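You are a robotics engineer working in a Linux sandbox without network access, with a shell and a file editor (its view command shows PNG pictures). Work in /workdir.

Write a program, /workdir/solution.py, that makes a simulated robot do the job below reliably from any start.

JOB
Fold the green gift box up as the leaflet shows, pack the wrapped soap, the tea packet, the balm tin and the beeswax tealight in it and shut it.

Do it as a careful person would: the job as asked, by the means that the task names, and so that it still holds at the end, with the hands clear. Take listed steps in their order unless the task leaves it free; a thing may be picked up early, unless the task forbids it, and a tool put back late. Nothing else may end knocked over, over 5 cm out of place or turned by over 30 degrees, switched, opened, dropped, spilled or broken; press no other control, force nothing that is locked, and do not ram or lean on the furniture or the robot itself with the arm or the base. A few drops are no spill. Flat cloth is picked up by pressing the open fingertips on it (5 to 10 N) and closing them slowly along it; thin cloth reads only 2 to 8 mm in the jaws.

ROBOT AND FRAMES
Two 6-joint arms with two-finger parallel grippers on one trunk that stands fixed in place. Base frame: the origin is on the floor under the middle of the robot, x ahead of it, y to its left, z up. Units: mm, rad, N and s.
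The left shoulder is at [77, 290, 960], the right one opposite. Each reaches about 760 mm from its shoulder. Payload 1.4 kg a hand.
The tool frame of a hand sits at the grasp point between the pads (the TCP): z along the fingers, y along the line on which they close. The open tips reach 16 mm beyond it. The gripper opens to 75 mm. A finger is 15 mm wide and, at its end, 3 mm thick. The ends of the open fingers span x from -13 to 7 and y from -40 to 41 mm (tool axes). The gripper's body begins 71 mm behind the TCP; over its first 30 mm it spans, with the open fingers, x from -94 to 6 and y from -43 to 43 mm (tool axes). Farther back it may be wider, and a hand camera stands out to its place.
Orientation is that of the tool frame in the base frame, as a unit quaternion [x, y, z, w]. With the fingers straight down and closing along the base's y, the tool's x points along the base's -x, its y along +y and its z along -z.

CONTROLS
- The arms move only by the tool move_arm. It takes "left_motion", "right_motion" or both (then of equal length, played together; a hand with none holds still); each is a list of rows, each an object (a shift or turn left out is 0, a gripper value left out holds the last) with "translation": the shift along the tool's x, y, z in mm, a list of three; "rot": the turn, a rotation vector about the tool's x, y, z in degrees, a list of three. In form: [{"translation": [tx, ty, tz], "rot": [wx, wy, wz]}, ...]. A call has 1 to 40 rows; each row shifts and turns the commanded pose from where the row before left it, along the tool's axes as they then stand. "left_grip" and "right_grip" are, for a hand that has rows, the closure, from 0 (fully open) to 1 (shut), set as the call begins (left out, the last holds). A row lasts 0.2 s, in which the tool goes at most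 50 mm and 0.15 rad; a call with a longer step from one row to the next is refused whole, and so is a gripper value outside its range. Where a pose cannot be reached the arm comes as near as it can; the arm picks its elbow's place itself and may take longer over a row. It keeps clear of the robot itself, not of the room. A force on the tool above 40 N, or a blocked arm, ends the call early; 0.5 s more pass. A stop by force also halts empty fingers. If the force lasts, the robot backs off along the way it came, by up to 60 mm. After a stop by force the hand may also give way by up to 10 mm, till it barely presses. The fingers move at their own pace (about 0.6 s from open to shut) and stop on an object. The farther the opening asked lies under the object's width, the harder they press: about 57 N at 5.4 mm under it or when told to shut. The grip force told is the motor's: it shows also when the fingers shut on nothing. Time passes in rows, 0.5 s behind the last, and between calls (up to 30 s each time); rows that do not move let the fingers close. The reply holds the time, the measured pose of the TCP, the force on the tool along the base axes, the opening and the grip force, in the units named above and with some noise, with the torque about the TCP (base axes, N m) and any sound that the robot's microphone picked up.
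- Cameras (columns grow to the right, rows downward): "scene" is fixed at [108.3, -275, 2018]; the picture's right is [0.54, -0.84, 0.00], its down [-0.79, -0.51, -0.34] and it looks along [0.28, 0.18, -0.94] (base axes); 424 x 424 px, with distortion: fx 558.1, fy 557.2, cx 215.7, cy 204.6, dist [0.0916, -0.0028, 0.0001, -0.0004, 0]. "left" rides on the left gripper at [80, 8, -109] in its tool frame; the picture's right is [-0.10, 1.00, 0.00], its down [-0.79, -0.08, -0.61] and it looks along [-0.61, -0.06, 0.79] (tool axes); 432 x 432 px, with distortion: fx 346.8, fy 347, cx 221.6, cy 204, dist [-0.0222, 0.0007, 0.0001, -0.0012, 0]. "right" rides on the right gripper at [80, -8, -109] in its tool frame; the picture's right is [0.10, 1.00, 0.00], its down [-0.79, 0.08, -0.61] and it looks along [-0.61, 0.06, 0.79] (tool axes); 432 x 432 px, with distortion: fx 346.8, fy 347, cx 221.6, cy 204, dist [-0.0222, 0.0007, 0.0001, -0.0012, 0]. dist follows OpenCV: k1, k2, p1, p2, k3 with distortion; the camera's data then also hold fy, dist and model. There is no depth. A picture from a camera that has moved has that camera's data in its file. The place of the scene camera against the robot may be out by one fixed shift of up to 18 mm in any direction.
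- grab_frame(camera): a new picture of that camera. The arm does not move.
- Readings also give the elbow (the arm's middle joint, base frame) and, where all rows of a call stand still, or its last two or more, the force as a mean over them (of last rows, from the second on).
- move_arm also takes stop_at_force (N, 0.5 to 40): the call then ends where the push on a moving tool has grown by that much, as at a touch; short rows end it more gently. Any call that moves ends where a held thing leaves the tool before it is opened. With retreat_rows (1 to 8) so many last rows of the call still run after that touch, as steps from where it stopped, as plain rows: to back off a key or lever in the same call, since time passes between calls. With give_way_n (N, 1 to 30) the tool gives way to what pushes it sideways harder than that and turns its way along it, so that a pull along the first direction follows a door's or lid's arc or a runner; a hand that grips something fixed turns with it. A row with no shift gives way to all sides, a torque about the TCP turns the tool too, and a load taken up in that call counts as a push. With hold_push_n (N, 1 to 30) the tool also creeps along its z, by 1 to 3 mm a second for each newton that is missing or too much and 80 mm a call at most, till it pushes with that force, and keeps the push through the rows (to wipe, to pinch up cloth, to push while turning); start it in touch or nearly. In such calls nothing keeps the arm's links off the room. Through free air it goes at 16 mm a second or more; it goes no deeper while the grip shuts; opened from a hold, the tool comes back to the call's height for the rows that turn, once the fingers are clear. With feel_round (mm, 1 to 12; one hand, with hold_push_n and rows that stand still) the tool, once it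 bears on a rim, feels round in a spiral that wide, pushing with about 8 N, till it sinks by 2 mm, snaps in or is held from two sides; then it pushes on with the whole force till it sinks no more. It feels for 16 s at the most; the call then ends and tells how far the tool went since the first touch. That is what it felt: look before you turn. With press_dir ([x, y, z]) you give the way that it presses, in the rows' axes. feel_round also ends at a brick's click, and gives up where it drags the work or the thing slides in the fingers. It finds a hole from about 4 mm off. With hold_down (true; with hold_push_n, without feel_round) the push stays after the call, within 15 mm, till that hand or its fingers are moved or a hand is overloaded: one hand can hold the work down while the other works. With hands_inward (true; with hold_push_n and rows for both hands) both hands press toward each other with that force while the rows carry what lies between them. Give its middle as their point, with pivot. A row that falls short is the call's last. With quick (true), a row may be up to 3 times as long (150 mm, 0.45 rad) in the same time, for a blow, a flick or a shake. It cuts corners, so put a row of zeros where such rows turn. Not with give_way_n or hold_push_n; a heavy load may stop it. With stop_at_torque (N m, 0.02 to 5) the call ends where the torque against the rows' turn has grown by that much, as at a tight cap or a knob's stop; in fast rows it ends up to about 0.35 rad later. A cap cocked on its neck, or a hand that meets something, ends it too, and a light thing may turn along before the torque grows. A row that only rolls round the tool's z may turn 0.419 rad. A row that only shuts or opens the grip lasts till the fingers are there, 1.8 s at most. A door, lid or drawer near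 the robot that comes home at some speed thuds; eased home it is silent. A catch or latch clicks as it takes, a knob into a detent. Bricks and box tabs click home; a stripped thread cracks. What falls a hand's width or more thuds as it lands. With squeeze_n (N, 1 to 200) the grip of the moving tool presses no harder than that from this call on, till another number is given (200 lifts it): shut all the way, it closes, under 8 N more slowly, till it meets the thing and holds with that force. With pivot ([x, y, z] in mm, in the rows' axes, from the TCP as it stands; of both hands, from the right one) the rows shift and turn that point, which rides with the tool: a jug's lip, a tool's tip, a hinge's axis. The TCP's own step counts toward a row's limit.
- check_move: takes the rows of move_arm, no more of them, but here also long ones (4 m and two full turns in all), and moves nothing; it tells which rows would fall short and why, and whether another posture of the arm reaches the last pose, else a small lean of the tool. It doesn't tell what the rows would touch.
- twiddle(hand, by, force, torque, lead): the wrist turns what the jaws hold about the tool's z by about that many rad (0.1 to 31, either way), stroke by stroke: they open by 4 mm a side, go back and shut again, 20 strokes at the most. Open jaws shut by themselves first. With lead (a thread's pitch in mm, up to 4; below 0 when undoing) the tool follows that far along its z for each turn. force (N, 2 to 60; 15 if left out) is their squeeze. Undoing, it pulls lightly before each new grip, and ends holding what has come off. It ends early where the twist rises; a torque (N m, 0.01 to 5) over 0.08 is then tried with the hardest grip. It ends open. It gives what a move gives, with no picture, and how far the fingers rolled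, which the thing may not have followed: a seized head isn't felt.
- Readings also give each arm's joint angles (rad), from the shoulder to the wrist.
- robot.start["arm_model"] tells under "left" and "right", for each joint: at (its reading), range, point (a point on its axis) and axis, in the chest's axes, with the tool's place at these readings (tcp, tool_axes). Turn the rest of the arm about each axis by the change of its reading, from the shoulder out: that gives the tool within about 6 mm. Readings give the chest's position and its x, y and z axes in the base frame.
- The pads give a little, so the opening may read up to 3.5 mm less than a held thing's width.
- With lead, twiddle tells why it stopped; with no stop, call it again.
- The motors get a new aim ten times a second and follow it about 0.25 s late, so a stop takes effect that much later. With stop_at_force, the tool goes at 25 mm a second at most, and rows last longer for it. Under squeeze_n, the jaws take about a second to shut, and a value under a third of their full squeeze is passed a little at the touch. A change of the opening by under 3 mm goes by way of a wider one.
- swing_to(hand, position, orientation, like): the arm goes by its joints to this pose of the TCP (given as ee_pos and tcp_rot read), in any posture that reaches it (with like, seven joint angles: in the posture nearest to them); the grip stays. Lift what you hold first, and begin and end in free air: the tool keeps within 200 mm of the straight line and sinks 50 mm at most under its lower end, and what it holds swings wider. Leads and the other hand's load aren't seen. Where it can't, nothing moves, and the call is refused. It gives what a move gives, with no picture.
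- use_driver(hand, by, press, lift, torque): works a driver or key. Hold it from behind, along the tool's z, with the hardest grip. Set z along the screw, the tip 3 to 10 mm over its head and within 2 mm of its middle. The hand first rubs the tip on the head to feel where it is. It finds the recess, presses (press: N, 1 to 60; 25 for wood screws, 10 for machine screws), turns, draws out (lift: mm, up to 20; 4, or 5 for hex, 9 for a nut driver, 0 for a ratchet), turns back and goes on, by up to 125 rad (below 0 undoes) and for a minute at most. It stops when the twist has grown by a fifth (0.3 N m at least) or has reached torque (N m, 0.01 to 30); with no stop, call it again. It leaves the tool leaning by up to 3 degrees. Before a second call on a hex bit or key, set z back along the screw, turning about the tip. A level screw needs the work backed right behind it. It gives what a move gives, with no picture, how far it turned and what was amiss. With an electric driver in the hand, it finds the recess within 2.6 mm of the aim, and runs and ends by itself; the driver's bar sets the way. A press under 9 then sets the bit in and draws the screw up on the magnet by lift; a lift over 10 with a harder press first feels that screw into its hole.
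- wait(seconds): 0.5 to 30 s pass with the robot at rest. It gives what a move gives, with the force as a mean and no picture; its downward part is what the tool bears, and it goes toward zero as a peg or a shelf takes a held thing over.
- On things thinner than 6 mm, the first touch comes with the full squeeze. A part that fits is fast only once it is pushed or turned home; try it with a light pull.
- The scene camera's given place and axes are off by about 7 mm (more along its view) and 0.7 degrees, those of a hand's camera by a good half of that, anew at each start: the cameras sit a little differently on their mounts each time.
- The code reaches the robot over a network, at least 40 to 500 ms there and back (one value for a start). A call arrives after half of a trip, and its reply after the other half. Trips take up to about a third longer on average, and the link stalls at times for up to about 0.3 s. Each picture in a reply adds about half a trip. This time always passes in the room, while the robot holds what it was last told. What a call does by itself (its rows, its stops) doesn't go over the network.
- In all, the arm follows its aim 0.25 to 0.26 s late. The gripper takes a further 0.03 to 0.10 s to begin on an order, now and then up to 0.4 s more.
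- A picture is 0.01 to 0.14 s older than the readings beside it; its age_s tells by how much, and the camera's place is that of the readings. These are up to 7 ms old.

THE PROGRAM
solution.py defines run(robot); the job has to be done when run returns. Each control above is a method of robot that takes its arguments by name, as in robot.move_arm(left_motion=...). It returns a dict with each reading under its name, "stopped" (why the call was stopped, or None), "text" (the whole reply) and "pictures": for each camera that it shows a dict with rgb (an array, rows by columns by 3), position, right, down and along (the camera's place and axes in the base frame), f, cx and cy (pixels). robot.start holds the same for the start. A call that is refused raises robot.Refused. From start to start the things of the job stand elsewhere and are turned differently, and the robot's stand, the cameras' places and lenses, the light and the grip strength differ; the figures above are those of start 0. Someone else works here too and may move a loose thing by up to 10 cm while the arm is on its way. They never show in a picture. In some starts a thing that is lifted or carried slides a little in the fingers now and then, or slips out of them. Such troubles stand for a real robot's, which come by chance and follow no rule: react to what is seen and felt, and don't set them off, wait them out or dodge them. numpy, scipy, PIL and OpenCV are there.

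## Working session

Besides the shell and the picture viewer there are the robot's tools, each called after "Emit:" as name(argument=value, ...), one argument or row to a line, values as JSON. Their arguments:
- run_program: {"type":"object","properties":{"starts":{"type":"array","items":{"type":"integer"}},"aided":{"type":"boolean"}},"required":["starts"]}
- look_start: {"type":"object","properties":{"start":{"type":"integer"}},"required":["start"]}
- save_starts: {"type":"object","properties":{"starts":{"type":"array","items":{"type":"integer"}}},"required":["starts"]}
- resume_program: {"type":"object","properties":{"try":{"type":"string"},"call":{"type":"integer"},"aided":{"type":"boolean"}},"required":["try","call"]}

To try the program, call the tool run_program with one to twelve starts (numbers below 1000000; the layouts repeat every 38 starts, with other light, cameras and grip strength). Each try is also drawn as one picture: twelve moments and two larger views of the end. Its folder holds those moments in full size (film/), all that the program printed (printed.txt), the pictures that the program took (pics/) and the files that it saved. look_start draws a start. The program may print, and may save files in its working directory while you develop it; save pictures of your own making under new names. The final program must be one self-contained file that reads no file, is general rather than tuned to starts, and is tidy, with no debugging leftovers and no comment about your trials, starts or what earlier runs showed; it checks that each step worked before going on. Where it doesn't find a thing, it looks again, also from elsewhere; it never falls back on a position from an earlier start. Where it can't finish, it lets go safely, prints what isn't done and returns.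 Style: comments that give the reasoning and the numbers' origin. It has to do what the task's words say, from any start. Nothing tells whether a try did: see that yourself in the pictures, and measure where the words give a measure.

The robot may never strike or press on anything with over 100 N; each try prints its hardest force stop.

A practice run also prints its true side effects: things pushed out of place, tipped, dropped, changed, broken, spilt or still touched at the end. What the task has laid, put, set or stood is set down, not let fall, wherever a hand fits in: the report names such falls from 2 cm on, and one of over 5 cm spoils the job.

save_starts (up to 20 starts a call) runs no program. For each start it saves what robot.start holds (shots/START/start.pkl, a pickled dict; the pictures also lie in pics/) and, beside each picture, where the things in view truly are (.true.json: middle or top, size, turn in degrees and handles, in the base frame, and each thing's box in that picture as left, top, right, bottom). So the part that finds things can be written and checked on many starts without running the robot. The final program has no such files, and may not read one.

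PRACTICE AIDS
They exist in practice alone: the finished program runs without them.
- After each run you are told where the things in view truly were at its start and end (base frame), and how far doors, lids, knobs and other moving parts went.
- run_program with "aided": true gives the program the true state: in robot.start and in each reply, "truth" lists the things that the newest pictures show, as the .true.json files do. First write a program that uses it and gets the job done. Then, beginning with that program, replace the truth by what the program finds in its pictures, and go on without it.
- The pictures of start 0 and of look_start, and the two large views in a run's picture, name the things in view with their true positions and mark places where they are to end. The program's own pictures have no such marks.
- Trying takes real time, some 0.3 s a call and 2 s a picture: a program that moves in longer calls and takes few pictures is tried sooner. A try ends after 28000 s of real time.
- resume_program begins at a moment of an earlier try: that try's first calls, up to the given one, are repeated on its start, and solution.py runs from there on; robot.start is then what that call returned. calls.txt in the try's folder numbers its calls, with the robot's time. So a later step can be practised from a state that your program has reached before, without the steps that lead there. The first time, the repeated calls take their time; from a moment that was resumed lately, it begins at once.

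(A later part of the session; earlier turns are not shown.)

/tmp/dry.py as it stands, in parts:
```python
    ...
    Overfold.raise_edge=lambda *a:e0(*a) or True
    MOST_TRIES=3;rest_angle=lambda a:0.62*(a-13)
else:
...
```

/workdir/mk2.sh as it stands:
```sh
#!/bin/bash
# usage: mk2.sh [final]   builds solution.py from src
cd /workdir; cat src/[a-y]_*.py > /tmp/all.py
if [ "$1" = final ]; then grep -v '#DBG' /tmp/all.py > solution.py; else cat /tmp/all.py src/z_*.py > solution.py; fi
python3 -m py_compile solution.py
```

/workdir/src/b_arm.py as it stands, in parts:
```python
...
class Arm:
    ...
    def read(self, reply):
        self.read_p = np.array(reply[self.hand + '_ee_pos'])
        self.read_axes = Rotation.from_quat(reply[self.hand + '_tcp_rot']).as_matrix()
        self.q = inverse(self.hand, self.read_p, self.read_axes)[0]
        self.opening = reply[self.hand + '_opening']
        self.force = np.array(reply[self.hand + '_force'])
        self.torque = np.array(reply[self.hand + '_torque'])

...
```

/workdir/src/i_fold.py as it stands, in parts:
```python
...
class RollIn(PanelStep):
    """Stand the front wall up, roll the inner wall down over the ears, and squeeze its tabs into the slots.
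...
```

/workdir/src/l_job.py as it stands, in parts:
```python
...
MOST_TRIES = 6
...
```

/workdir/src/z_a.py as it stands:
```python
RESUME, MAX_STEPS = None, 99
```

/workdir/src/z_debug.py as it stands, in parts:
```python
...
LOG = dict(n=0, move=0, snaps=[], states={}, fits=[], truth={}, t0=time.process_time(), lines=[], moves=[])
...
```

```bash
cd /workdir; cat src/z_debug.py; cat /tmp/steps.py; sed -n 150,342p src/d_see.py
```

```text
# ---- debugging only
CHEAT = False
plain_print = print


def print(*a):
    plain_print(*a)
    if not str(a[0])[0].isdigit():
        LOG['lines'].append(' '.join(str(x) for x in (LOG['n'], 'say') + a))


TRUE = {'left side': 'side-', 'right side': 'side+', 'left front ear': 'front ear-', 'right front ear': 'front ear+', 'left back ear': 'back ear-', 'right back ear': 'back ear+',
        'front wall': 'front', 'wall top': 'top', 'inner wall': 'inner', 'back wall': 'back', 'lid': 'lid', 'lid flap': 'flap', 'left lid wing': 'wing-', 'right lid wing': 'wing+',
        'green gift box': 'box', 'wrapped soap': 'soap', 'beeswax tealight': 'tealight'}
LOG = dict(n=0, move=0, snaps=[], states={}, fits=[], truth={}, t0=time.process_time(), lines=[], moves=[])


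def dbg(*a):
    line = ' '.join(str(x) for x in (LOG['n'],) + a).replace('np.float64', '')
    LOG['tail'] = line
    LOG['lines'].append(line)
    if line.split(' ')[1] in ('end', 'note'):
        print(line)


def truth_angles(names=None):
    T = LOG['truth']
    return ' '.join('%s %.0f' % (n, T[n]['now']) for n in (names or CREASES) if n in T and (names or abs(T[n]['now']) > 2))


def dbg_at(rig, text, *names):
    dbg('  ' + text, '|', truth_angles(names))


def dbg_gift(rig, name, text, p):
    t = LOG['truth'].get(name)
    dbg('  %s %s' % (name, text), p, '|', t and (t['centre'], t['yaw'], t['tilt']))


def dbg_found(name, gift, count):
    t = LOG['truth'].get(name)
    dbg('  gift', name, count, find_gift.score, gift and gift.p, gift and round(gift.yaw), '|', t and (t['centre'], t['yaw']))
    if not gift and t and count == 1 and CHEAT:
        return Gift(name, [*t['centre'][:2], TABLE + CARD * (t['centre'][2] > 740.5)], t['yaw'])
    return gift


def dbg_traced(gift, seen):
    t = LOG['truth'].get(gift.name)
    dbg('  traced', gift.name, '%.2f' % trace_gift.score, gift.p, round(gift.yaw), seen and seen.p - gift.p, seen and round(seen.yaw), '|', t and (t['centre'], t['yaw']))


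def dbg_box(rig, box, spread, share):
    T = LOG['truth']
    LOG['fits'].append(dict(n=LOG['n'], guess=box_state(rig.box), expected=dict(rig.expected), fit=box_state(box), share=share, truth=dict(T)))
    err = ''
    if 'box' in T:
        err = 'off %s %.0f ' % ((box.p - T['box']['centre'])[:2].round(), wrap(box.yaw - T['box']['yaw']))
        err += ' '.join('%s=%.0f' % (n, T[n]['now']) for n in CREASES if n in T and abs(T[n]['now'] - box.angles[n]) > 3)
    shown = [n for n in CREASES if n in rig.expected or abs(box.angles[n] - rig.box.angles[n]) > 4]
    dbg('box %.2f' % share, box.p[:2].round(), '%.0f' % box.yaw, ' '.join('%s %.0f' % (n, box.angles[n]) for n in shown), '|', err)


def dbg_state(rig):
    return dict(n=LOG['move'], errors={h: a.errors.copy() for h, a in rig.arms.items()}, cams={h: {k: v for k, v in vars(c).items() if k != 'arm'} for h, c in rig.cameras.items()},
                room=(rig.room.near, rig.room.right, rig.room.heights.astype(np.int16)), box=rig.box and box_state(rig.box), gifts={n: (g.p, g.yaw) for n, g in rig.gifts.items()}, tried=dict(rig.tried))


def dbg_save(rig):
    LOG['states'][LOG['move']] = dbg_state(rig)
    dbg('  state', LOG['move'], 'cpu %.0f' % (time.process_time() - LOG['t0']))
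    dbg_dump()


def dbg_dump():
    pickle.dump(LOG, open('log.pkl', 'wb'))
    open('lines.txt', 'w').write('\n'.join(LOG['lines']) + '\n')


def dbg_restore(robot, S):
    rig = Rig.__new__(Rig)
    rig.robot, rig.reply, rig.arms, rig.cameras = robot, robot.start, {h: Arm(h, robot.start) for h in HANDS}, {}
    for h in HANDS:
        rig.arms[h].errors = S['errors'][h]
        rig.cameras[h] = Camera.__new__(Camera)
        vars(rig.cameras[h]).update(S['cams'][h], arm=rig.arms[h])
    rig.room = Room()
    rig.room.near, rig.room.right = S['room'][:2]
    rig.room.set_heights(S['room'][2].astype(float))
    rig.box, rig.gifts, rig.tried, rig.expected = box_from(S['box']), {n: Gift(n, *g) for n, g in S['gifts'].items()}, Counter(S['tried']), {}
    rig.clicks = 0
    return rig


class Spy:
    def __init__(self, robot):
        self.robot, self.start, self.Refused = robot, robot.start, robot.Refused

    def __getattr__(self, name):
        def call(**k):
            r = getattr(self.robot, name)(**k)
            LOG['n'] += 1
            if name != 'grab_frame':
                LOG['move'] = LOG['n']
                LOG['moves'].append((LOG['n'], {k: v for k, v in r.items() if k not in ('pictures', 'truth', 'text')}))
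            LOG['truth'].update({TRUE.get(n, n): t for t in r.get('truth', []) for n in [t['name'].replace('green gift box ', '')]})
            for x in r['text'].split('\n'):
                if 'heard' in x or 'out of reach' in x:
                    dbg('  ' + x[:150])
            if r.get('stopped'):
                dbg('stopped', r['stopped'][:120])
            return r
        return call


plain_snap, plain_run = Rig.snap, run


def spy_snap(rig, hand):
    view = plain_snap(rig, hand)
    LOG['snaps'].append(dict(n=LOG['n'], hand=hand, opening=view.opening, play=view.play, in_the_way=view.in_the_way, truth=dict(LOG['truth'])))
    return view


Rig.snap = spy_snap


def run(robot):
    robot = Spy(robot)
    try:
        if RESUME:
            import base64, zlib
            S = pickle.loads(zlib.decompress(base64.b64decode(RESUME)))
            LOG['n'] = LOG['move'] = S['n']
            rig = dbg_restore(robot, S)
            rig.recover_commands(HANDS)
            try:
                do_job(rig)
                print('done')
            except GiveUp as e:
                print('Not done', e)
                rig.let_go()
            rig.travel(HOME)
        else:
            plain_run(robot)
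    except StopHere:
        pass
    finally:
        dbg('end', truth_angles(), 'cpu %.0f' % (time.process_time() - LOG['t0']))
        dbg_dump()


class StopHere(Exception):
    pass


plain_advance = advance


def advance(rig):
    LOG['steps'] = LOG.get('steps', 0) + 1
    LOG['same'] = LOG.get('same', 0) + 1 if LOG.get('tried') == dict(rig.tried) else 0
    LOG['tried'] = dict(rig.tried)
    if LOG['steps'] > MAX_STEPS or LOG['same'] > 1:
        dbg_save(rig)
        raise StopHere
    return plain_advance(rig)
# compact story of a run: usage steps.py RUN START [from [to]]
import sys,re,glob
d=glob.glob(f'/workdir/runs/{sys.argv[1]}_start{sys.argv[2]}')[0]
T={int(l.split()[0]):float(l.split()[1]) for l in open(d+'/calls.txt') if l[0].isdigit()}
a,b=(int(x) for x in (sys.argv[3:]+['0','9999'][len(sys.argv)-3:]))
out=[]
for l in open(d+'/lines.txt'):
    n,_,r=l.rstrip().partition(' ');n=int(n)
    if not a<=n<=b: continue
    if r.startswith('plan'): w=r.split("(")[0][5:].replace('Overfold','Ov').replace('FoldEar ','').replace('Lever','Lv').strip();out.append(f'\n{n}/{T.get(n,0):.0f}s {w}'+('L' if "('left" in r else 'R'))
    elif r.startswith('shift'): out.append('shift')
    elif r.startswith('best'): out.append('->'+re.sub(r'[\[\]. ]+',' ',r[10:].split('value')[0]).strip()[:22])
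    elif r.startswith('carry'): out.append('carry '+r.split()[1])
    elif r.startswith('pack'): out.append(f'\n{n} '+r)
    elif r.startswith('stopped'): out.append('STOP')
    elif 'out of reach' in r: out.append('cut')
    elif r.startswith('box'): m=re.match(r'box (\S+) \[(.*?)\] (\S+) (.*?)\|',r);out.append('['+m[1][1:]+' '+' '.join(x.rstrip('.') for x in m[2].split())+' '+m[3]+' '+m[4].replace('front ear','fe').replace('back ear','be').strip()+']')
print(' '.join(out))
            return panel, np.zeros(0), np.zeros((0, 6))
        steps = np.arange(-reach - 1.5, reach + 1.6, 0.5)
        line = pixels[:, None] + normal[:, None] * steps[:, None]
        greenness, excess = sample(self.greenness, line), sample(self.excess, line)
        clear = (sample(self.unknown, line) < 0.1) & self.camera.within(line)
        steps = steps[3:-3]
        fall = (greenness[:, :-6] - greenness[:, 6:]) * (greenness[:, :-6] > 0.1) * (greenness[:, 6:] < 0.13)
        fall *= clear[:, :-6] & clear[:, 6:]
        best = (fall * np.exp(-0.5 * (steps / reach) ** 2)).argmax(1)
        found = fall[np.arange(len(best)), best] > 0.1
        # The ratio's edge leans toward the darker side; the plain difference's does not.
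        slope = (excess[:, 2:-4] - excess[:, 4:-2]) * (np.abs(steps - steps[best, None]) < 2.1)
        slope = np.maximum(slope - 0.5 * slope.max(1, keepdims=True), 0) + 1e-9
        miss = np.where(found, (slope * steps).sum(1) / slope.sum(1), np.nan)
        keep = found | clear[:, len(steps) // 2 + 6]
        return panel[keep], miss[keep], self.gains(points, normal)[keep]


def fingertips(views):
    """Where the open fingertips are in the pictures of one camera, as pairs of tool point and pixel.

    In the mean of pictures from several sides only the hand stays sharp and dark.
    """
    view, cell, found = views[0], 0.25, []
    mean = np.mean([other.rgb[..., 1] for other in views], 0)
    for k in (1, -1):
        z, y = np.mgrid[0:28:cell, 28:52:cell]
        plane = np.stack([np.full(z.shape, 5.8), k * y, z], -1)  # the fingers' straight side
        patch = sample(mean, view.project(view.tool_p + plane @ view.tool.T))
        finger, ground = np.percentile(patch[:24], 15), np.median(patch[-24:])
        labels = ndimage.label(patch < 0.4 * finger + 0.6 * ground)[0]
        dark = labels == np.bincount(labels[0], minlength=2)[1:].argmax() + 1
        end = np.nonzero(dark.any(1))[0].max(initial=0)
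        if ground > finger + 30 and 30 < end < 100:
            # 3 mm from its end, a finger's outside is 41 mm from the middle.
            outer = np.nonzero(dark[end - 12])[0].max()
            pixel = view.project(view.tool_p + view.tool @ plane[end, outer])
            found.append((view, np.array([5.8, k * 41, 16]), pixel))
    return found


# Spread of an arm's errors from start to start (see Arm.errors), and of one picture's slack.
ERROR_SPREAD = np.array([0.01, 0.015, 0.015, 0.06, 0.04, 0.06, 12, 12, 8] + [0.015] * 3 + [4] * 3 + [0.007] * 3)
SLACK_SPREAD = np.array([0.3] * 3 + [0.0012] * 3)
CARRIES = np.array([[name in family(crease) for crease in CREASES] for name in NAMES])


def box_state(box):
    return np.r_[box.p[:2], box.yaw, [box.angles[name] for name in CREASES]]


def box_from(state):
    return Box(state[:2], state[2], dict(zip(CREASES, state[3:])))


def fit_boxes(groups, reaches, calibrate=False, tips=(), names=NAMES):
    """Fit boxes to the edges in their views, by reweighted least squares.

    Each group is a box, the spread of its state (as in box_state), and the views
    that show it. With calibrate, the arms' errors are fitted along. Gives each
    box with the spread left and the share of its edges that lie where they should.
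    """
    arms = {view.arm.hand: view.arm for _, _, views in groups for view in views}
    size = len(CREASES) + 3
    first = np.concatenate([box_state(box) for box, _, _ in groups] + [np.zeros(18)] * 2)
    spread = np.concatenate([spread for _, spread, _ in groups] + [ERROR_SPREAD] * 2)
    state = first.copy()
    columns = {hand: size * len(groups) + 18 * k + np.arange(18) for k, hand in enumerate(HANDS)}
    if calibrate:
        for hand, arm in arms.items():
            state[columns[hand]] = arm.errors
    for reach in reaches:
        normal, pull = np.diag(spread ** -2.0), (first - state) / spread ** 2
        slacks, shares = [], []
        for g, (_, _, views) in enumerate(groups):
            own = size * g + np.arange(size)
            box = box_from(state[own])
            twists = np.array([np.r_[EX, ZERO], np.r_[EY, ZERO], twist(box.p, EZ * DEG)]
                              + [twist(point, axis * DEG) for point, _, axis in map(box.crease, CREASES)])
            misses = []
            for view in views:
                view.place()
                panel, miss, gain = view.edges(box, reach, names)
                misses.append(miss)
                found = np.isfinite(miss)
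                panel, miss, gain = panel[found], miss[found], gain[found]
                by_error = -gain @ view.error_twists().T
                slopes = np.c_[gain @ twists.T * np.c_[np.ones((len(miss), 3)), CARRIES[panel]], by_error * calibrate]
                # Neighbouring points share their errors, so each counts as a quarter.
                scale = max(0.7, reach / 4)
                weight = (1 / (1 + (miss / scale) ** 2) / scale ** 2 / 4)[:, None]
                # The picture's slack is solved for and taken out of the joint problem.
                by_slack = by_error[:, 12:]
                loose = np.linalg.inv(by_slack.T @ (by_slack * weight) + np.diag(SLACK_SPREAD ** -2.0))
                coupling = slopes.T @ (by_slack * weight)
                slack_pull = (by_slack * weight).T @ miss - view.slack / SLACK_SPREAD ** 2
                used = np.r_[own, columns[view.arm.hand]]
                normal[np.ix_(used, used)] += slopes.T @ (slopes * weight) - coupling @ loose @ coupling.T
                pull[used] += (slopes * weight).T @ miss - coupling @ loose @ slack_pull
                slacks.append((view, used, loose, coupling, slack_pull))
            misses = np.concatenate(misses)
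            shares.append((np.abs(misses) < 1.5).sum() / (len(misses) + 10))
        for view, point, pixel in tips:
            point = view.tool_p + view.tool @ point
            slopes = -view.gains(np.array([point, point]), np.eye(2)) @ view.error_twists()[12:].T
            used = columns[view.arm.hand][12:]
            normal[np.ix_(used, used)] += slopes.T @ slopes  # found to about a pixel
            pull[used] += slopes.T @ (pixel - view.project(point))
        covariance = np.linalg.inv(normal)
        step = covariance @ pull
        state += step
        if calibrate:
            for hand, arm in arms.items():
                arm.errors = state[columns[hand]]
        for view, used, loose, coupling, slack_pull in slacks:
            view.slack = view.slack + loose @ (slack_pull - coupling.T @ step[used])
            view.place()
    left = np.sqrt(np.diag(covariance))
    fit_boxes.left = left  #DBG
    return [(box_from(state[size * g:size * (g + 1)]), left[size * g:size * (g + 1)], share)
            for g, share in enumerate(shares)]


def table_grid(low, high, cell, height=0.0):
    x, y = np.meshgrid(np.arange(low[0], high[0], cell), np.arange(low[1], high[1], cell), indexing='ij')
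    return np.stack([x, y, np.full(x.shape, TABLE + height)], -1)


def paint(image, cells, value):
    """Fill the hull of points that are given as row and column."""
    hull = cv2.convexHull(np.round(np.clip(cells[:, 1::-1], -2000, 2000) * 16).astype(np.int32))
    cv2.fillConvexPoly(image, hull, value, shift=4)


def search_box(views, box, radius, yaws, play):
    """The place within radius of the box, and the heading among yaws, that covers the green best.

    Pictures and the box's shadow from each camera are laid on the table and slid
    over each other. Each picture may be out by play (mm).
    """
    cell, half = 5.0, 330.0
    grid = table_grid(box.p - radius - half, box.p + radius + half + 1, cell, CARD)
    pictures = [view.seen(view.project(grid)) for view in views]
    spread = np.ones((2 * int(play / cell) + 1,) * 2, np.uint8)
    best = (-np.inf, box)
    for yaw in yaws:
        turned, total = Box(box.p, yaw, box.angles), 0
        for view, picture in zip(views, pictures):
            shadow = np.zeros((int(2 * half / cell) + 1,) * 2, np.float32)
            for name, plate in PLATES.items():
                paint(shadow, (view.feet(turned.on(name, plate.corners + EZ * CARD), CARD) - box.p + half) / cell, 1)
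            score = cv2.matchTemplate(picture, shadow, cv2.TM_CCORR)
            total = total + cv2.dilate(score, spread) + 0.2 * score
        at = np.unravel_index(total.argmax(), total.shape)
        if total[at] > best[0]:
            best = total[at], Box(box.p[:2] - radius + np.array(at) * cell, yaw, box.angles)
    return best[1], best[0] * cell ** 2


def scan_crease(views, box, name):
    """Try a crease at all angles, and keep the one at which its panel's edges show best."""
    # The wall's top is too narrow to show, so it is judged by the inner wall, and folds first.
    shown = 'inner' if name == 'top' else name
    length = np.ptp(PLATES[shown].corners @ [*PANELS[shown][2], 0])
    best = (-np.inf, box)
    for angle in np.arange(-50 if 'ear' in name else -5, 190 if name == 'top' else 130, 200 / length):
        trial = box.bent({'top': min(angle, 90), 'inner': max(angle - 90, 0)} if name == 'top' else {name: angle})
        miss = np.concatenate([view.edges(trial, 3, [shown])[1] for view in views])
        score = np.nansum(1.6 - (miss / 3.5) ** 2) - 0.6 * len(miss) - 0.05 * abs(angle - box.bend(name))
        best = max(best, (score, trial), key=lambda entry: entry[0])
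    return best[1]


def measure_box(views, guess, unsure):
    """Fit the box to views, from a guess in which the creases `unsure` (parents first) may be far off."""
    known = LOCKED if is_locked(guess) else {}
    unsure = [name for name in unsure if name not in known]
    loose = [kin for name in unsure for kin in family(name)]
    spread = np.r_[8, 8, 3, 3 - 2.5 * np.isin(CREASES, list(known))]
    for view in views:
        view.slack = np.zeros(6)
    placed = fit_boxes([(guess, spread, views)], (18, 12, 7, 4), names=[n for n in NAMES if n not in loose])[0][0]
    spread[3:] += 7 * np.isin(CREASES, loose)
    fits = []
    # A panel that carries others shows little of itself, so it is also tried just as expected.
    for skipped in [None] + [name for name in unsure if name in ('front', 'back')]:
        box = placed
        for name in unsure:
            box = box if name == skipped else scan_crease(views, box, name)
        fits.append(fit_boxes([(box, spread, views)], (6, 4, 3, 3))[0])
    box, spread, share = max(fits, key=lambda fit: fit[2])
    return box.bent(known), spread, share
```

```bash
cd /workdir; python3 - <<'E'
s=open('/tmp/dry.py').read()
if 's0=RollIn.squeeze' not in s:
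    s=s.replace("    MOST_TRIES=3;","    s0=RollIn.squeeze\n    RollIn.squeeze=lambda *a:s0(*a) or True\n    MOST_TRIES=3;")
open('/tmp/dry.py','w').write(s)
E
./mk2.sh; time python3 /tmp/dry.py 061_start7; grep -E 'plan|best|shift|pack|carry|say' /tmp/lines.txt | cut -c1-170
```

```text
done
519 end  cpu 66
rows 3770 pics 98
43 plan Lever side+ -40 (None, None, None)
43 best place [ 463. -200.] -30 2 value 11 of 141 106
43 carry tea packet 14 left 1 [572.   81.5] -> [403. 233.] 0
48   tea packet gripped 43.0 [572.8  82.9 744.9] | None
52   tea packet down 43.0 [403.5 234.  730.5] | None
56   tea packet left [403. 233. 730.] | None
56 shift ((13.25), 'left', ((-45, 190, 3.0), 176), ((0, -30, 3.0), 6)) to [ 463. -200.  730.] -29.999999999999996
66 plan Lever side+ 2 ('right', (35, -1, 0), None)
78 plan Overfold side+ -5 ('right', (0, -1, 30, -3), ((-45, 0, 3.0), 183))
92 plan Lever side- 0 ('right', (0, 1, -25), None)
104 plan Overfold side- -40 (None, None, None)
104 best place [ 523. -150.] 0 -2 value 9 of 149 21
104 carry balm tin 15 left 0 [434.5 141.5] -> [613. 303.] 0
117 shift ((13.6), 'left', ((-45, 150, 3.0), 63), ((0, -30, 3.0), 55)) to [ 523. -150.  730.] 3.552713678800501e-15
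127 plan Overfold side- -2 ('left', (35, -1, 30, -20), ((45, 0, 3.0), 195))
141 plan FoldEar front ear+ -1 ('right', (1, 36, 25), ((0, 220, 3.0), 3))
155 plan FoldEar front ear- 14 ('right', (-1, 0, -10), ((0, 220, 3.0), 59))
169 plan FoldEar back ear+ -40 (None, None, None)
169 best place [ 433. -200.] 15 2 value 42 of 156 35
169 shift ((13.6), 'left', ((45, 190, 3.0), 118), ((0, -95, 3.0), 8)) to [ 433. -200.  730.] 15.000000000000004
179 plan FoldEar back ear+ 2 ('right', (1, 0, -10), ((0, 220, 3.0), 298))
194 plan FoldEar back ear- 7 ('right', (-1, -12, -45), ((0, 220, 3.0), 49))
209 plan Overfold top 9 ('right', (0, -1, 30, -3), ((0, 140, 3.0), 51))
227 plan Overfold front -3 ('right', (0, -1, 0, -3), ((0, 5, 3.0), 281))
243 plan RollIn front 10 ('right', (-1, 15), ((0, 110, 3.0), 49))
264 plan Lever wing+ -5 ('left', (0, 1, -15), None)
276 plan Overfold wing+ -13 ('left', (15, 1, -30, -10), ((-32, 140, 3.0), 9))
276 best place [ 493. -150.] 30 7 value 6 of 165 48
276 shift ((13.5), 'right', (0, 1, -15), None) to [ 493. -150.  730.] 30.000000000000004
285 plan Overfold wing+ 7 ('left', (15, 1, -30, -20), ((-32, 165, 3.0), 64))
301 plan Lever wing- -40 (None, None, None)
301 best place [ 403. -250.] -30 6 value 29 of 180 72
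301 shift ((13.5), 'right', (0, 1, -15), None) to [ 403. -250.  730.] -29.999999999999996
310 plan Lever wing- 6 ('right', (0, 1, -15), None)
322 plan Overfold wing- 8 ('left', (-15, 1, 15, -10), ((32, 165, 3.0), 141))
336 plan Lever flap -4 ('left', (-35, 1, -25), None)
348 plan Overfold flap 10 ('left', (0, 1, -30, -10), ((0, 130, 3.0), 71))
362 plan StandBack back -33 ('left', (1, -30), ((-20, -5, 3.0), 73))
362 best place [ 403. -250.] 0 -7 value -8 of 195 90
362 shift ((15.0), 'right', (0, 1, 0), None) to [ 403. -250.  730.] 3.552713678800501e-15
371 plan StandBack back -7 ('left', (1, 0), ((-20, -5, 3.0), 198))
386 pack tea packet -15
386 carry tea packet 16 left 0 [403. 233.] -> [403. 233.] 120
391   tea packet gripped 59.0 [403.2 232.2 742.5] | None
395   tea packet down 59.0 [403.  231.5 730.6] | None
399   tea packet left [403. 233. 730.] | None
399 pack tea packet 3
399 carry tea packet 3 right 0 [403. 233.] -> [ 372. -218.] 0
404   tea packet gripped 59.0 [404.5 232.3 745. ] | None
408   tea packet down 59.0 [ 371.9 -217.3  733.4] | None
412   tea packet left [ 372. -218.  733.] | None
412 pack soap -37
412 carry soap 14 left 1 [455.  351.5] -> [403. 233.] 120
425 pack soap 1
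425 carry soap 1 right 0 [403. 233.] -> [ 372. -271.] 0
438 pack balm tin -17
438 carry balm tin 15 left 0 [613. 303.] -> [508. 163.] 0
451 pack balm tin 6
451 carry balm tin 6 right 0 [508. 163.] -> [ 446. -220.] 0
464 pack tealight -37
464 carry tealight 16 left 0 [530.  250.5] -> [473. 198.] 0
477 pack tealight 2
477 carry tealight 2 right 0 [473. 198.] -> [ 446. -274.] 0
490 plan Shut lid -40 (None, None, None)
490 best place [ 403. -150.] 0 12 value 11 of 217 128
490 shift ((15.0), 'right', (0, 1, 0), None) to [ 403. -150.  730.] 3.552713678800501e-15
499 plan Shut lid 12 ('left', (1, -15), (1, 0))
518 say done
real	1m6.486s
user	1m5.868s
sys	0m0.237s
```

```bash
cd /workdir; python3 - <<'E'
s=open('src/z_debug.py').read()
s=s.replace("if LOG['steps'] > MAX_STEPS or LOG['same'] > 1:","if LOG['steps'] > MAX_STEPS or LOG['same'] > 1 or rig.reply.get('t', 0) > 2500 and not RESUME:")
open('src/z_debug.py','w').write(s)
E
./mk2.sh; timeout 100 python3 /tmp/dry.py 061_start7 2
```

```text
92 end  cpu 6
rows 384 pics 11
```

Emit:
run_program(
  starts=[0,2,4,6,7,9,10,11,12,13,14,15],
  aided=true,
)

```text
start 0: the program ran to its end; ended at 692 s after 304 calls; force stops 0; side effects: none; picture: runs/063_start0/film.png
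truly, at the start (base frame, mm): green gift box middle [480.0, -285.0, 731.0], turned 0.0 degrees; wrapped soap middle [619.0, 116.0, 739.0], turned 119.0 degrees; green gift box inside top [480.0, -283.0, 733.0], turned 0.0 degrees; tea packet middle [498.0, 197.0, 739.0], turned -25.0 degrees; balm tin middle [387.0, 161.0, 739.0], turned -88.0 degrees; beeswax tealight middle [537.0, 82.0, 738.0], turned -22.0 degrees; green gift box left back ear middle [368.0, -193.0, 731.0], turned to 0.0 degrees (shut 90.0, open 0.0); green gift box left lid wing middle [378.0, -101.0, 731.0], turned to 0.0 degrees (shut 90.0, open 0.0); green gift box left side middle [368.0, -286.0, 731.0], turned to -0.0 degrees (shut 90.0, open 0.0); green gift box lid flap middle [477.0, -19.0, 731.0], turned to 0.0 degrees (shut 90.0, open 0.0); mould tube middle [452.0, 370.0, 772.0], turned -90.0 degrees; green gift box back wall middle [479.0, -191.0, 731.0], turned to -0.0 degrees (shut 90.0, open 0.0); green gift box lid middle [478.0, -103.0, 731.0], turned to -0.0 degrees (shut 90.0, open 0.0); green gift box left front ear middle [369.0, -381.0, 731.0], turned to -0.0 degrees (shut 90.0, open 0.0); mould tube middle [537.0, 370.0, 772.0], turned -90.0 degrees; mould tube middle [452.0, 445.0, 772.0], turned -90.0 degrees
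truly, at the end (base frame, mm): green gift box middle [398.0, -89.0, 731.0], turned -3.0 degrees; wrapped soap middle [604.0, 252.0, 739.0], turned -180.0 degrees; green gift box inside top [398.0, -88.0, 733.0], turned -3.0 degrees; tea packet middle [498.0, 288.0, 739.0], turned -179.0 degrees; balm tin middle [403.0, -448.0, 739.0], turned 133.0 degrees; beeswax tealight middle [392.0, 252.0, 738.0], turned 3.0 degrees; green gift box left front ear middle [332.0, -161.0, 760.0], turned to 73.3 degrees (shut 90.0, open 0.0); green gift box left back ear middle [308.0, 8.0, 755.0], turned to -9.0 degrees (shut 90.0, open 0.0); green gift box inner wall middle [392.0, -238.0, 732.0], turned to 0.0 degrees (shut 90.0, open 0.0); green gift box left side middle [308.0, -85.0, 756.0], turned to 81.0 degrees (shut 90.0, open 0.0); green gift box wall top middle [393.0, -211.0, 732.0], turned to 0.2 degrees (shut 90.0, open 0.0); green gift box front wall middle [394.0, -183.0, 732.0], turned to 0.0 degrees (shut 90.0, open 0.0); green gift box right front ear middle [460.0, -170.0, 761.0], turned to 66.1 degrees (shut 90.0, open 0.0); green gift box left lid wing middle [306.0, 100.0, 732.0], turned to 0.6 degrees (shut 90.0, open 0.0); green gift box back wall middle [402.0, 4.0, 732.0], turned to 0.0 degrees (shut 90.0, open 0.0); green gift box right side middle [489.0, -93.0, 756.0], turned to 78.8 degrees (shut 90.0, open 0.0)
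truly, parts that move: green gift box left back ear turns from 90 (shut) to 0 (open) degrees: 0 at the start, -23.6 to 0.3 on the way, -9 at the end; green gift box left lid wing turns from 90 (shut) to 0 (open) degrees: 0 at the start, 0 to 0.6 on the way, 0.6 at the end; green gift box left side turns from 90 (shut) to 0 (open) degrees: -0 at the start, -0 to 145.3 on the way, 81 at the end; green gift box lid flap turns from 90 (shut) to 0 (open) degrees: 0 at the start, 0 to 0.5 on the way, 0.5 at the end; green gift box back wall turns from 90 (shut) to 0 (open) degrees: -0 at the start, -1.5 to 0.8 on the way, 0 at the end; green gift box lid turns from 90 (shut) to 0 (open) degrees: -0 at the start, -0.2 to 1.1 on the way, -0 at the end; green gift box left front ear turns from 90 (shut) to 0 (open) degrees: -0 at the start, -23.6 to 133.6 on the way, 73.3 at the end; green gift box front wall turns from 90 (shut) to 0 (open) degrees: -0 at the start, -0 to 0.5 on the way, 0 at the end
Trouble: there is no way to shift the box
Trouble: there is no way to shift the box
304 end side+ 79 side- 81 front ear+ 66 front ear- 73 back ear- -9 cpu 43

start 2: the program ran to its end; ended at 951 s after 483 calls; force stops 1, the hardest at 40 N; side effects: none; picture: runs/063_start2/film.png
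truly, at the start (base frame, mm): green gift box middle [429.0, -217.0, 731.0], turned -3.0 degrees; wrapped soap middle [378.0, 251.0, 739.0], turned -36.0 degrees; green gift box inside top [429.0, -215.0, 733.0], turned -3.0 degrees; tea packet middle [524.0, 181.0, 739.0], turned -124.0 degrees; balm tin middle [382.0, 125.0, 739.0], turned 4.0 degrees; beeswax tealight middle [482.0, 306.0, 738.0], turned 180.0 degrees; green gift box left back ear middle [324.0, -117.0, 731.0], turned to 0.0 degrees (shut 90.0, open 0.0); green gift box left lid wing middle [340.0, -26.0, 731.0], turned to 0.0 degrees (shut 90.0, open 0.0); green gift box left side middle [318.0, -210.0, 731.0], turned to -0.0 degrees (shut 90.0, open 0.0); green gift box back wall middle [435.0, -123.0, 731.0], turned to -0.0 degrees (shut 90.0, open 0.0); green gift box lid middle [440.0, -35.0, 731.0], turned to -0.0 degrees (shut 90.0, open 0.0); mould tube middle [402.0, 495.0, 772.0], turned -90.0 degrees; mould tube middle [402.0, 420.0, 772.0], turned -90.0 degrees; green gift box left front ear middle [313.0, -305.0, 731.0], turned to -0.0 degrees (shut 90.0, open 0.0); green gift box lid flap middle [445.0, 49.0, 731.0], turned to 0.0 degrees (shut 90.0, open 0.0); green gift box right back ear middle [546.0, -131.0, 731.0], turned to 0.0 degrees (shut 90.0, open 0.0)
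truly, at the end (base frame, mm): green gift box middle [353.0, -26.0, 732.0], turned -3.0 degrees; wrapped soap middle [627.0, 268.0, 739.0], turned 0.0 degrees; green gift box inside top [353.0, -25.0, 733.0], turned -3.0 degrees; tea packet middle [348.0, 302.0, 739.0], turned 0.0 degrees; balm tin middle [624.0, -395.0, 739.0], turned 4.0 degrees; beeswax tealight middle [482.0, 306.0, 738.0], turned 180.0 degrees; green gift box lid flap middle [367.0, 239.0, 732.0], turned to 0.3 degrees (shut 90.0, open 0.0); mould tube middle [402.0, 495.0, 772.0], turned -90.0 degrees; green gift box left lid wing middle [263.0, 164.0, 732.0], turned to 0.2 degrees (shut 90.0, open 0.0); green gift box wall top middle [347.0, -122.0, 773.0], turned to 84.9 degrees (shut 90.0, open 0.0); green gift box inner wall middle [349.0, -102.0, 791.0], turned to 0.2 degrees (shut 90.0, open 0.0); green gift box lid middle [363.0, 156.0, 732.0], turned to 0.1 degrees (shut 90.0, open 0.0); green gift box front wall middle [348.0, -110.0, 751.0], turned to 53.0 degrees (shut 90.0, open 0.0); green gift box left front ear middle [285.0, -94.0, 762.0], turned to 78.3 degrees (shut 90.0, open 0.0); mould tube middle [487.0, 495.0, 772.0], turned -90.0 degrees; green gift box right front ear middle [412.0, -101.0, 761.0], turned to 79.3 degrees (shut 90.0, open 0.0)
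truly, parts that move: green gift box left back ear turns from 90 (shut) to 0 (open) degrees: 0 at the start, -15.5 to 165.8 on the way, 92.1 at the end; green gift box left lid wing turns from 90 (shut) to 0 (open) degrees: 0 at the start, 0 to 0.3 on the way, 0.2 at the end; green gift box left side turns from 90 (shut) to 0 (open) degrees: -0 at the start, -0 to 143 on the way, 77.5 at the end; green gift box back wall turns from 90 (shut) to 0 (open) degrees: -0 at the start, -2.5 to 2 on the way, -0 at the end; green gift box lid turns from 90 (shut) to 0 (open) degrees: -0 at the start, -0.2 to 2.7 on the way, 0.1 at the end; green gift box left front ear turns from 90 (shut) to 0 (open) degrees: -0 at the start, -15.6 to 133 on the way, 78.3 at the end; green gift box lid flap turns from 90 (shut) to 0 (open) degrees: 0 at the start, 0 to 0.5 on the way, 0.3 at the end; green gift box right back ear turns from 90 (shut) to 0 (open) degrees: 0 at the start, -6.6 to 158.2 on the way, 88.5 at the end
Trouble: the inner wall has caught between the fingers
Trouble: the inner wall has caught between the fingers
Trouble: the inner wall has caught between the fingers
Trouble: the inner wall does not go down
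Trouble: the inner wall has caught between the fingers
Trouble: the inner wall has caught between the fingers
Not done: the front does not stay folded
483 end front 53 top 85 side+ 79 side- 78 front ear+ 79 front ear- 78 back ear+ 88 back ear- 92 cpu 38

start 4: the program ran to its end; ended at 914 s after 411 calls; force stops 0; side effects: none; picture: runs/063_start4/film.png
truly, at the start (base frame, mm): green gift box middle [420.0, -109.0, 731.0], turned -10.0 degrees; wrapped soap middle [526.0, 245.0, 739.0], turned -168.0 degrees; tea packet middle [341.0, 269.0, 739.0], turned -74.0 degrees; balm tin middle [379.0, 371.0, 739.0], turned -146.0 degrees; beeswax tealight middle [451.0, 264.0, 738.0], turned 98.0 degrees; mould tube middle [352.0, 520.0, 772.0], turned -90.0 degrees; mould tube middle [437.0, 520.0, 772.0], turned -90.0 degrees; green gift box left back ear middle [326.0, 1.0, 731.0], turned to 0.0 degrees (shut 90.0, open 0.0); mould tube middle [352.0, 595.0, 772.0], turned -90.0 degrees; mould tube middle [437.0, 595.0, 772.0], turned -90.0 degrees; green gift box left side middle [310.0, -90.0, 731.0], turned to 0.0 degrees (shut 90.0, open 0.0); green gift box left lid wing middle [352.0, 90.0, 731.0], turned to 0.0 degrees (shut 90.0, open 0.0); green gift box back wall middle [436.0, -17.0, 731.0], turned to -0.0 degrees (shut 90.0, open 0.0); wick pin middle [582.0, 605.0, 800.0], turned -90.0 degrees; green gift box lid middle [451.0, 70.0, 731.0], turned to -0.0 degrees (shut 90.0, open 0.0); green gift box left front ear middle [294.0, -184.0, 731.0], turned to -0.0 degrees (shut 90.0, open 0.0)
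truly, at the end (base frame, mm): green gift box middle [453.0, -58.0, 732.0], turned 15.0 degrees; wrapped soap middle [526.0, 245.0, 739.0], turned -168.0 degrees; green gift box inside top [452.0, -56.0, 733.0], turned 15.0 degrees; tea packet middle [341.0, 269.0, 739.0], turned -74.0 degrees; balm tin middle [379.0, 371.0, 739.0], turned -146.0 degrees; beeswax tealight middle [451.0, 264.0, 738.0], turned 98.0 degrees; green gift box lid flap middle [386.0, 200.0, 732.0], turned to 0.3 degrees (shut 90.0, open 0.0); green gift box left front ear middle [410.0, -142.0, 761.0], turned to 79.5 degrees (shut 90.0, open 0.0); green gift box inner wall middle [472.0, -131.0, 791.0], turned to -0.1 degrees (shut 90.0, open 0.0); green gift box wall top middle [477.0, -151.0, 773.0], turned to 85.5 degrees (shut 90.0, open 0.0); green gift box left lid wing middle [309.0, 96.0, 732.0], turned to 0.4 degrees (shut 90.0, open 0.0); green gift box left side middle [365.0, -81.0, 756.0], turned to 79.5 degrees (shut 90.0, open 0.0); green gift box lid middle [407.0, 119.0, 732.0], turned to 0.0 degrees (shut 90.0, open 0.0); green gift box front wall middle [474.0, -139.0, 751.0], turned to 52.5 degrees (shut 90.0, open 0.0); green gift box right lid wing middle [503.0, 147.0, 732.0], turned to 0.5 degrees (shut 90.0, open 0.0); green gift box right front ear middle [532.0, -111.0, 761.0], turned to 78.9 degrees (shut 90.0, open 0.0)
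truly, parts that move: green gift box left back ear turns from 90 (shut) to 0 (open) degrees: 0 at the start, -22.7 to 165.2 on the way, 91 at the end; green gift box left side turns from 90 (shut) to 0 (open) degrees: 0 at the start, 0 to 145.7 on the way, 79.5 at the end; green gift box left lid wing turns from 90 (shut) to 0 (open) degrees: 0 at the start, 0 to 0.5 on the way, 0.4 at the end; green gift box back wall turns from 90 (shut) to 0 (open) degrees: -0 at the start, -1.5 to 2.8 on the way, -0 at the end; green gift box lid turns from 90 (shut) to 0 (open) degrees: -0 at the start, -0.2 to 2.6 on the way, 0 at the end; green gift box left front ear turns from 90 (shut) to 0 (open) degrees: -0 at the start, -22.7 to 131.2 on the way, 79.5 at the end; green gift box inner wall turns from 90 (shut) to 0 (open) degrees: -0 at the start, -1.6 to 14.4 on the way, -0.1 at the end; green gift box wall top turns from 90 (shut) to 0 (open) degrees: -0 at the start, -0 to 148.9 on the way, 85.5 at the end
Trouble: the inner wall has caught between the fingers
Trouble: the inner wall has caught between the fingers
Trouble: the inner wall has caught between the fingers
Trouble: the inner wall has caught between the fingers
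Trouble: the inner wall has caught between the fingers
Trouble: the inner wall has caught between the fingers
Not done: the front does not stay folded
411 end front 52 top 86 side+ 79 side- 80 front ear+ 79 front ear- 80 back ear+ 90 back ear- 91 cpu 69

start 6: the program ran to its end; ended at 2952 s after 1248 calls; force stops 1, the hardest at 40 N; side effects: none; picture: runs/063_start6/film.png
truly, at the start (base frame, mm): green gift box middle [529.0, -220.0, 731.0], turned 33.0 degrees; wrapped soap middle [527.0, 246.0, 739.0], turned -72.0 degrees; green gift box inside top [528.0, -219.0, 733.0], turned 33.0 degrees; tea packet middle [450.0, 125.0, 739.0], turned 156.0 degrees; balm tin middle [652.0, 145.0, 739.0], turned -149.0 degrees; beeswax tealight middle [619.0, 287.0, 738.0], turned -73.0 degrees; green gift box left lid wing middle [344.0, -120.0, 731.0], turned to 0.0 degrees (shut 90.0, open 0.0); green gift box left back ear middle [385.0, -202.0, 731.0], turned to 0.0 degrees (shut 90.0, open 0.0); green gift box lid middle [430.0, -67.0, 731.0], turned to -0.0 degrees (shut 90.0, open 0.0); green gift box lid flap middle [384.0, 3.0, 731.0], turned to 0.0 degrees (shut 90.0, open 0.0); green gift box back wall middle [478.0, -141.0, 731.0], turned to -0.0 degrees (shut 90.0, open 0.0); green gift box left side middle [436.0, -281.0, 731.0], turned to 0.0 degrees (shut 90.0, open 0.0); green gift box right lid wing middle [512.0, -10.0, 731.0], turned to 0.0 degrees (shut 90.0, open 0.0); green gift box right back ear middle [571.0, -81.0, 731.0], turned to 0.0 degrees (shut 90.0, open 0.0); green gift box left front ear middle [488.0, -360.0, 731.0], turned to -0.0 degrees (shut 90.0, open 0.0); green gift box right side middle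 [622.0, -159.0, 731.0], turned to -0.0 degrees (shut 90.0, open 0.0)
truly, at the end (base frame, mm): green gift box middle [396.0, -166.0, 731.0], turned -16.0 degrees; green gift box inside top [397.0, -164.0, 733.0], turned -16.0 degrees; green gift box wall top middle [378.0, -229.0, 780.0], turned to 91.9 degrees (shut 90.0, open 0.0); green gift box front wall middle [378.0, -232.0, 756.0], turned to 89.4 degrees (shut 90.0, open 0.0); green gift box inner wall middle [380.0, -226.0, 756.0], turned to 87.2 degrees (shut 90.0, open 0.0); green gift box lid flap middle [381.0, -221.0, 754.0], turned to 84.3 degrees (shut 90.0, open 0.0); green gift box lid middle [398.0, -159.0, 777.0], turned to 95.3 degrees (shut 90.0, open 0.0); green gift box left side middle [313.0, -142.0, 756.0], turned to 89.8 degrees (shut 90.0, open 0.0); green gift box left lid wing middle [319.0, -139.0, 759.0], turned to 91.5 degrees (shut 90.0, open 0.0); mould tube middle [452.0, 470.0, 772.0], turned -90.0 degrees; green gift box right side middle [480.0, -189.0, 756.0], turned to 89.8 degrees (shut 90.0, open 0.0); mould tube middle [452.0, 545.0, 772.0], turned -90.0 degrees; green gift box back wall middle [415.0, -98.0, 756.0], turned to 87.6 degrees (shut 90.0, open 0.0); mould tube middle [537.0, 470.0, 772.0], turned -90.0 degrees; mould tube middle [537.0, 545.0, 772.0], turned -90.0 degrees; wick pin middle [682.0, 453.0, 800.0], turned -90.0 degrees
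truly, parts that move: green gift box left lid wing turns from 90 (shut) to 0 (open) degrees: 0 at the start, 0 to 163.4 on the way, 91.5 at the end; green gift box left back ear turns from 90 (shut) to 0 (open) degrees: 0 at the start, -23.2 to 164.8 on the way, 89.4 at the end; green gift box lid turns from 90 (shut) to 0 (open) degrees: -0 at the start, -0.4 to 95.4 on the way, 95.3 at the end; green gift box lid flap turns from 90 (shut) to 0 (open) degrees: 0 at the start, 0 to 110.1 on the way, 84.3 at the end; green gift box back wall turns from 90 (shut) to 0 (open) degrees: -0 at the start, -6.5 to 90.6 on the way, 87.6 at the end; green gift box left side turns from 90 (shut) to 0 (open) degrees: 0 at the start, 0 to 145.2 on the way, 89.8 at the end; green gift box right lid wing turns from 90 (shut) to 0 (open) degrees: 0 at the start, 0 to 169 on the way, 94.8 at the end; green gift box right back ear turns from 90 (shut) to 0 (open) degrees: 0 at the start, -2.1 to 158 on the way, 89.4 at the end
Trouble: the inner wall does not go down
Trouble: the inner wall does not go down
Trouble: the inner wall does not go down
Trouble: stopped in row 2 (right hand): the force on the tool passed its limit at 40 N (the readings are from after the stop)
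Trouble: the tea packet was not found
Trouble: the tea packet was not found
Trouble: the tea packet was not found
Trouble: the tea packet was not found
Trouble: the tea packet was not found
Trouble: the tea packet was not found
Trouble: the tea packet was not found
Trouble: the tea packet was not found
Trouble: the tea packet was not found
Not done: the tea packet was not found
1248 end front 89 top 92 inner 87 back 88 lid 95 flap 84 side+ 90 side- 90 front ear+ 90 front ear- 90 back ear+ 89 back ear- 89 wing+ 95 wing- 92 cpu 109

start 7: the program ran to its end; ended at 2660 s after 1215 calls; force stops 0; side effects: none; picture: runs/063_start7/film.png
truly, at the start (base frame, mm): green gift box middle [515.0, -223.0, 731.0], turned 29.0 degrees; wrapped soap middle [446.0, 348.0, 739.0], turned 72.0 degrees; green gift box inside top [514.0, -221.0, 733.0], turned 29.0 degrees; tea packet middle [561.0, 81.0, 739.0], turned -144.0 degrees; balm tin middle [425.0, 141.0, 739.0], turned -47.0 degrees; beeswax tealight middle [519.0, 248.0, 738.0], turned 114.0 degrees; green gift box left lid wing middle [338.0, -108.0, 731.0], turned to 0.0 degrees (shut 90.0, open 0.0); green gift box lid flap middle [387.0, 11.0, 731.0], turned to 0.0 degrees (shut 90.0, open 0.0); green gift box lid middle [427.0, -63.0, 731.0], turned to -0.0 degrees (shut 90.0, open 0.0); green gift box left back ear middle [373.0, -194.0, 731.0], turned to 0.0 degrees (shut 90.0, open 0.0); mould tube middle [452.0, 495.0, 772.0], turned -90.0 degrees; mould tube middle [452.0, 420.0, 772.0], turned -90.0 degrees; green gift box back wall middle [470.0, -141.0, 731.0], turned to -0.0 degrees (shut 90.0, open 0.0); green gift box right lid wing middle [514.0, -12.0, 731.0],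 turned to 0.0 degrees (shut 90.0, open 0.0); green gift box left side middle [417.0, -276.0, 731.0], turned to 0.0 degrees (shut 90.0, open 0.0); mould tube middle [537.0, 495.0, 772.0], turned -90.0 degrees
truly, at the end (base frame, mm): green gift box wall top middle [396.0, -232.0, 781.0], turned to 89.5 degrees (shut 90.0, open 0.0); green gift box front wall middle [396.0, -235.0, 756.0], turned to 89.4 degrees (shut 90.0, open 0.0); green gift box lid flap middle [396.0, -224.0, 754.0], turned to 84.4 degrees (shut 90.0, open 0.0); green gift box left side middle [310.0, -164.0, 756.0], turned to 89.8 degrees (shut 90.0, open 0.0); green gift box left lid wing middle [317.0, -159.0, 759.0], turned to 96.8 degrees (shut 90.0, open 0.0); green gift box lid middle [397.0, -159.0, 777.0], turned to 95.3 degrees (shut 90.0, open 0.0); mould tube middle [537.0, 420.0, 772.0], turned -90.0 degrees; green gift box right side middle [483.0, -167.0, 756.0], turned to 89.8 degrees (shut 90.0, open 0.0); green gift box back wall middle [398.0, -96.0, 756.0], turned to 87.7 degrees (shut 90.0, open 0.0); mould tube middle [537.0, 495.0, 772.0], turned -90.0 degrees; wick pin middle [682.0, 403.0, 800.0], turned -90.0 degrees; wick pin middle [682.0, 437.0, 800.0], turned -90.0 degrees; wick pin middle [682.0, 471.0, 800.0], turned -90.0 degrees; wick pin middle [682.0, 505.0, 800.0], turned -90.0 degrees
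truly, parts that move: green gift box left lid wing turns from 90 (shut) to 0 (open) degrees: 0 at the start, 0 to 172 on the way, 96.8 at the end; green gift box lid flap turns from 90 (shut) to 0 (open) degrees: 0 at the start, 0 to 125.5 on the way, 84.4 at the end; green gift box lid turns from 90 (shut) to 0 (open) degrees: -0 at the start, -0.1 to 95.3 on the way, 95.3 at the end; green gift box left back ear turns from 90 (shut) to 0 (open) degrees: 0 at the start, -29.7 to 164.1 on the way, 90.2 at the end; green gift box back wall turns from 90 (shut) to 0 (open) degrees: -0 at the start, -4.2 to 90.6 on the way, 87.7 at the end; green gift box right lid wing turns from 90 (shut) to 0 (open) degrees: 0 at the start, 0 to 167.2 on the way, 93.7 at the end; green gift box left side turns from 90 (shut) to 0 (open) degrees: 0 at the start, 0 to 147.7 on the way, 89.8 at the end; green gift box left front ear turns from 90 (shut) to 0 (open) degrees: -0 at the start, -29.7 to 133.3 on the way, 89.6 at the end
Trouble: the inner wall has caught between the fingers
Trouble: the tea packet was not found
Trouble: the tea packet was not found
Trouble: the tea packet was not found
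Trouble: the tea packet was not found
Trouble: the tea packet was not found
Trouble: the tea packet was not found
Trouble: the tea packet was not found
Trouble: the tea packet was not found
Trouble: the tea packet was not found
Trouble: the tea packet was not found
Trouble: the tea packet was not found
Trouble: the tea packet was not found
Not done: the tea packet was not found
1215 end front 89 top 90 inner 90 back 88 lid 95 flap 84 side+ 90 side- 90 front ear+ 90 front ear- 90 back ear+ 90 back ear- 90 wing+ 94 wing- 97 cpu 97

start 9: the program ran to its end; ended at 1113 s after 554 calls; force stops 0; side effects: none; picture: runs/063_start9/film.png
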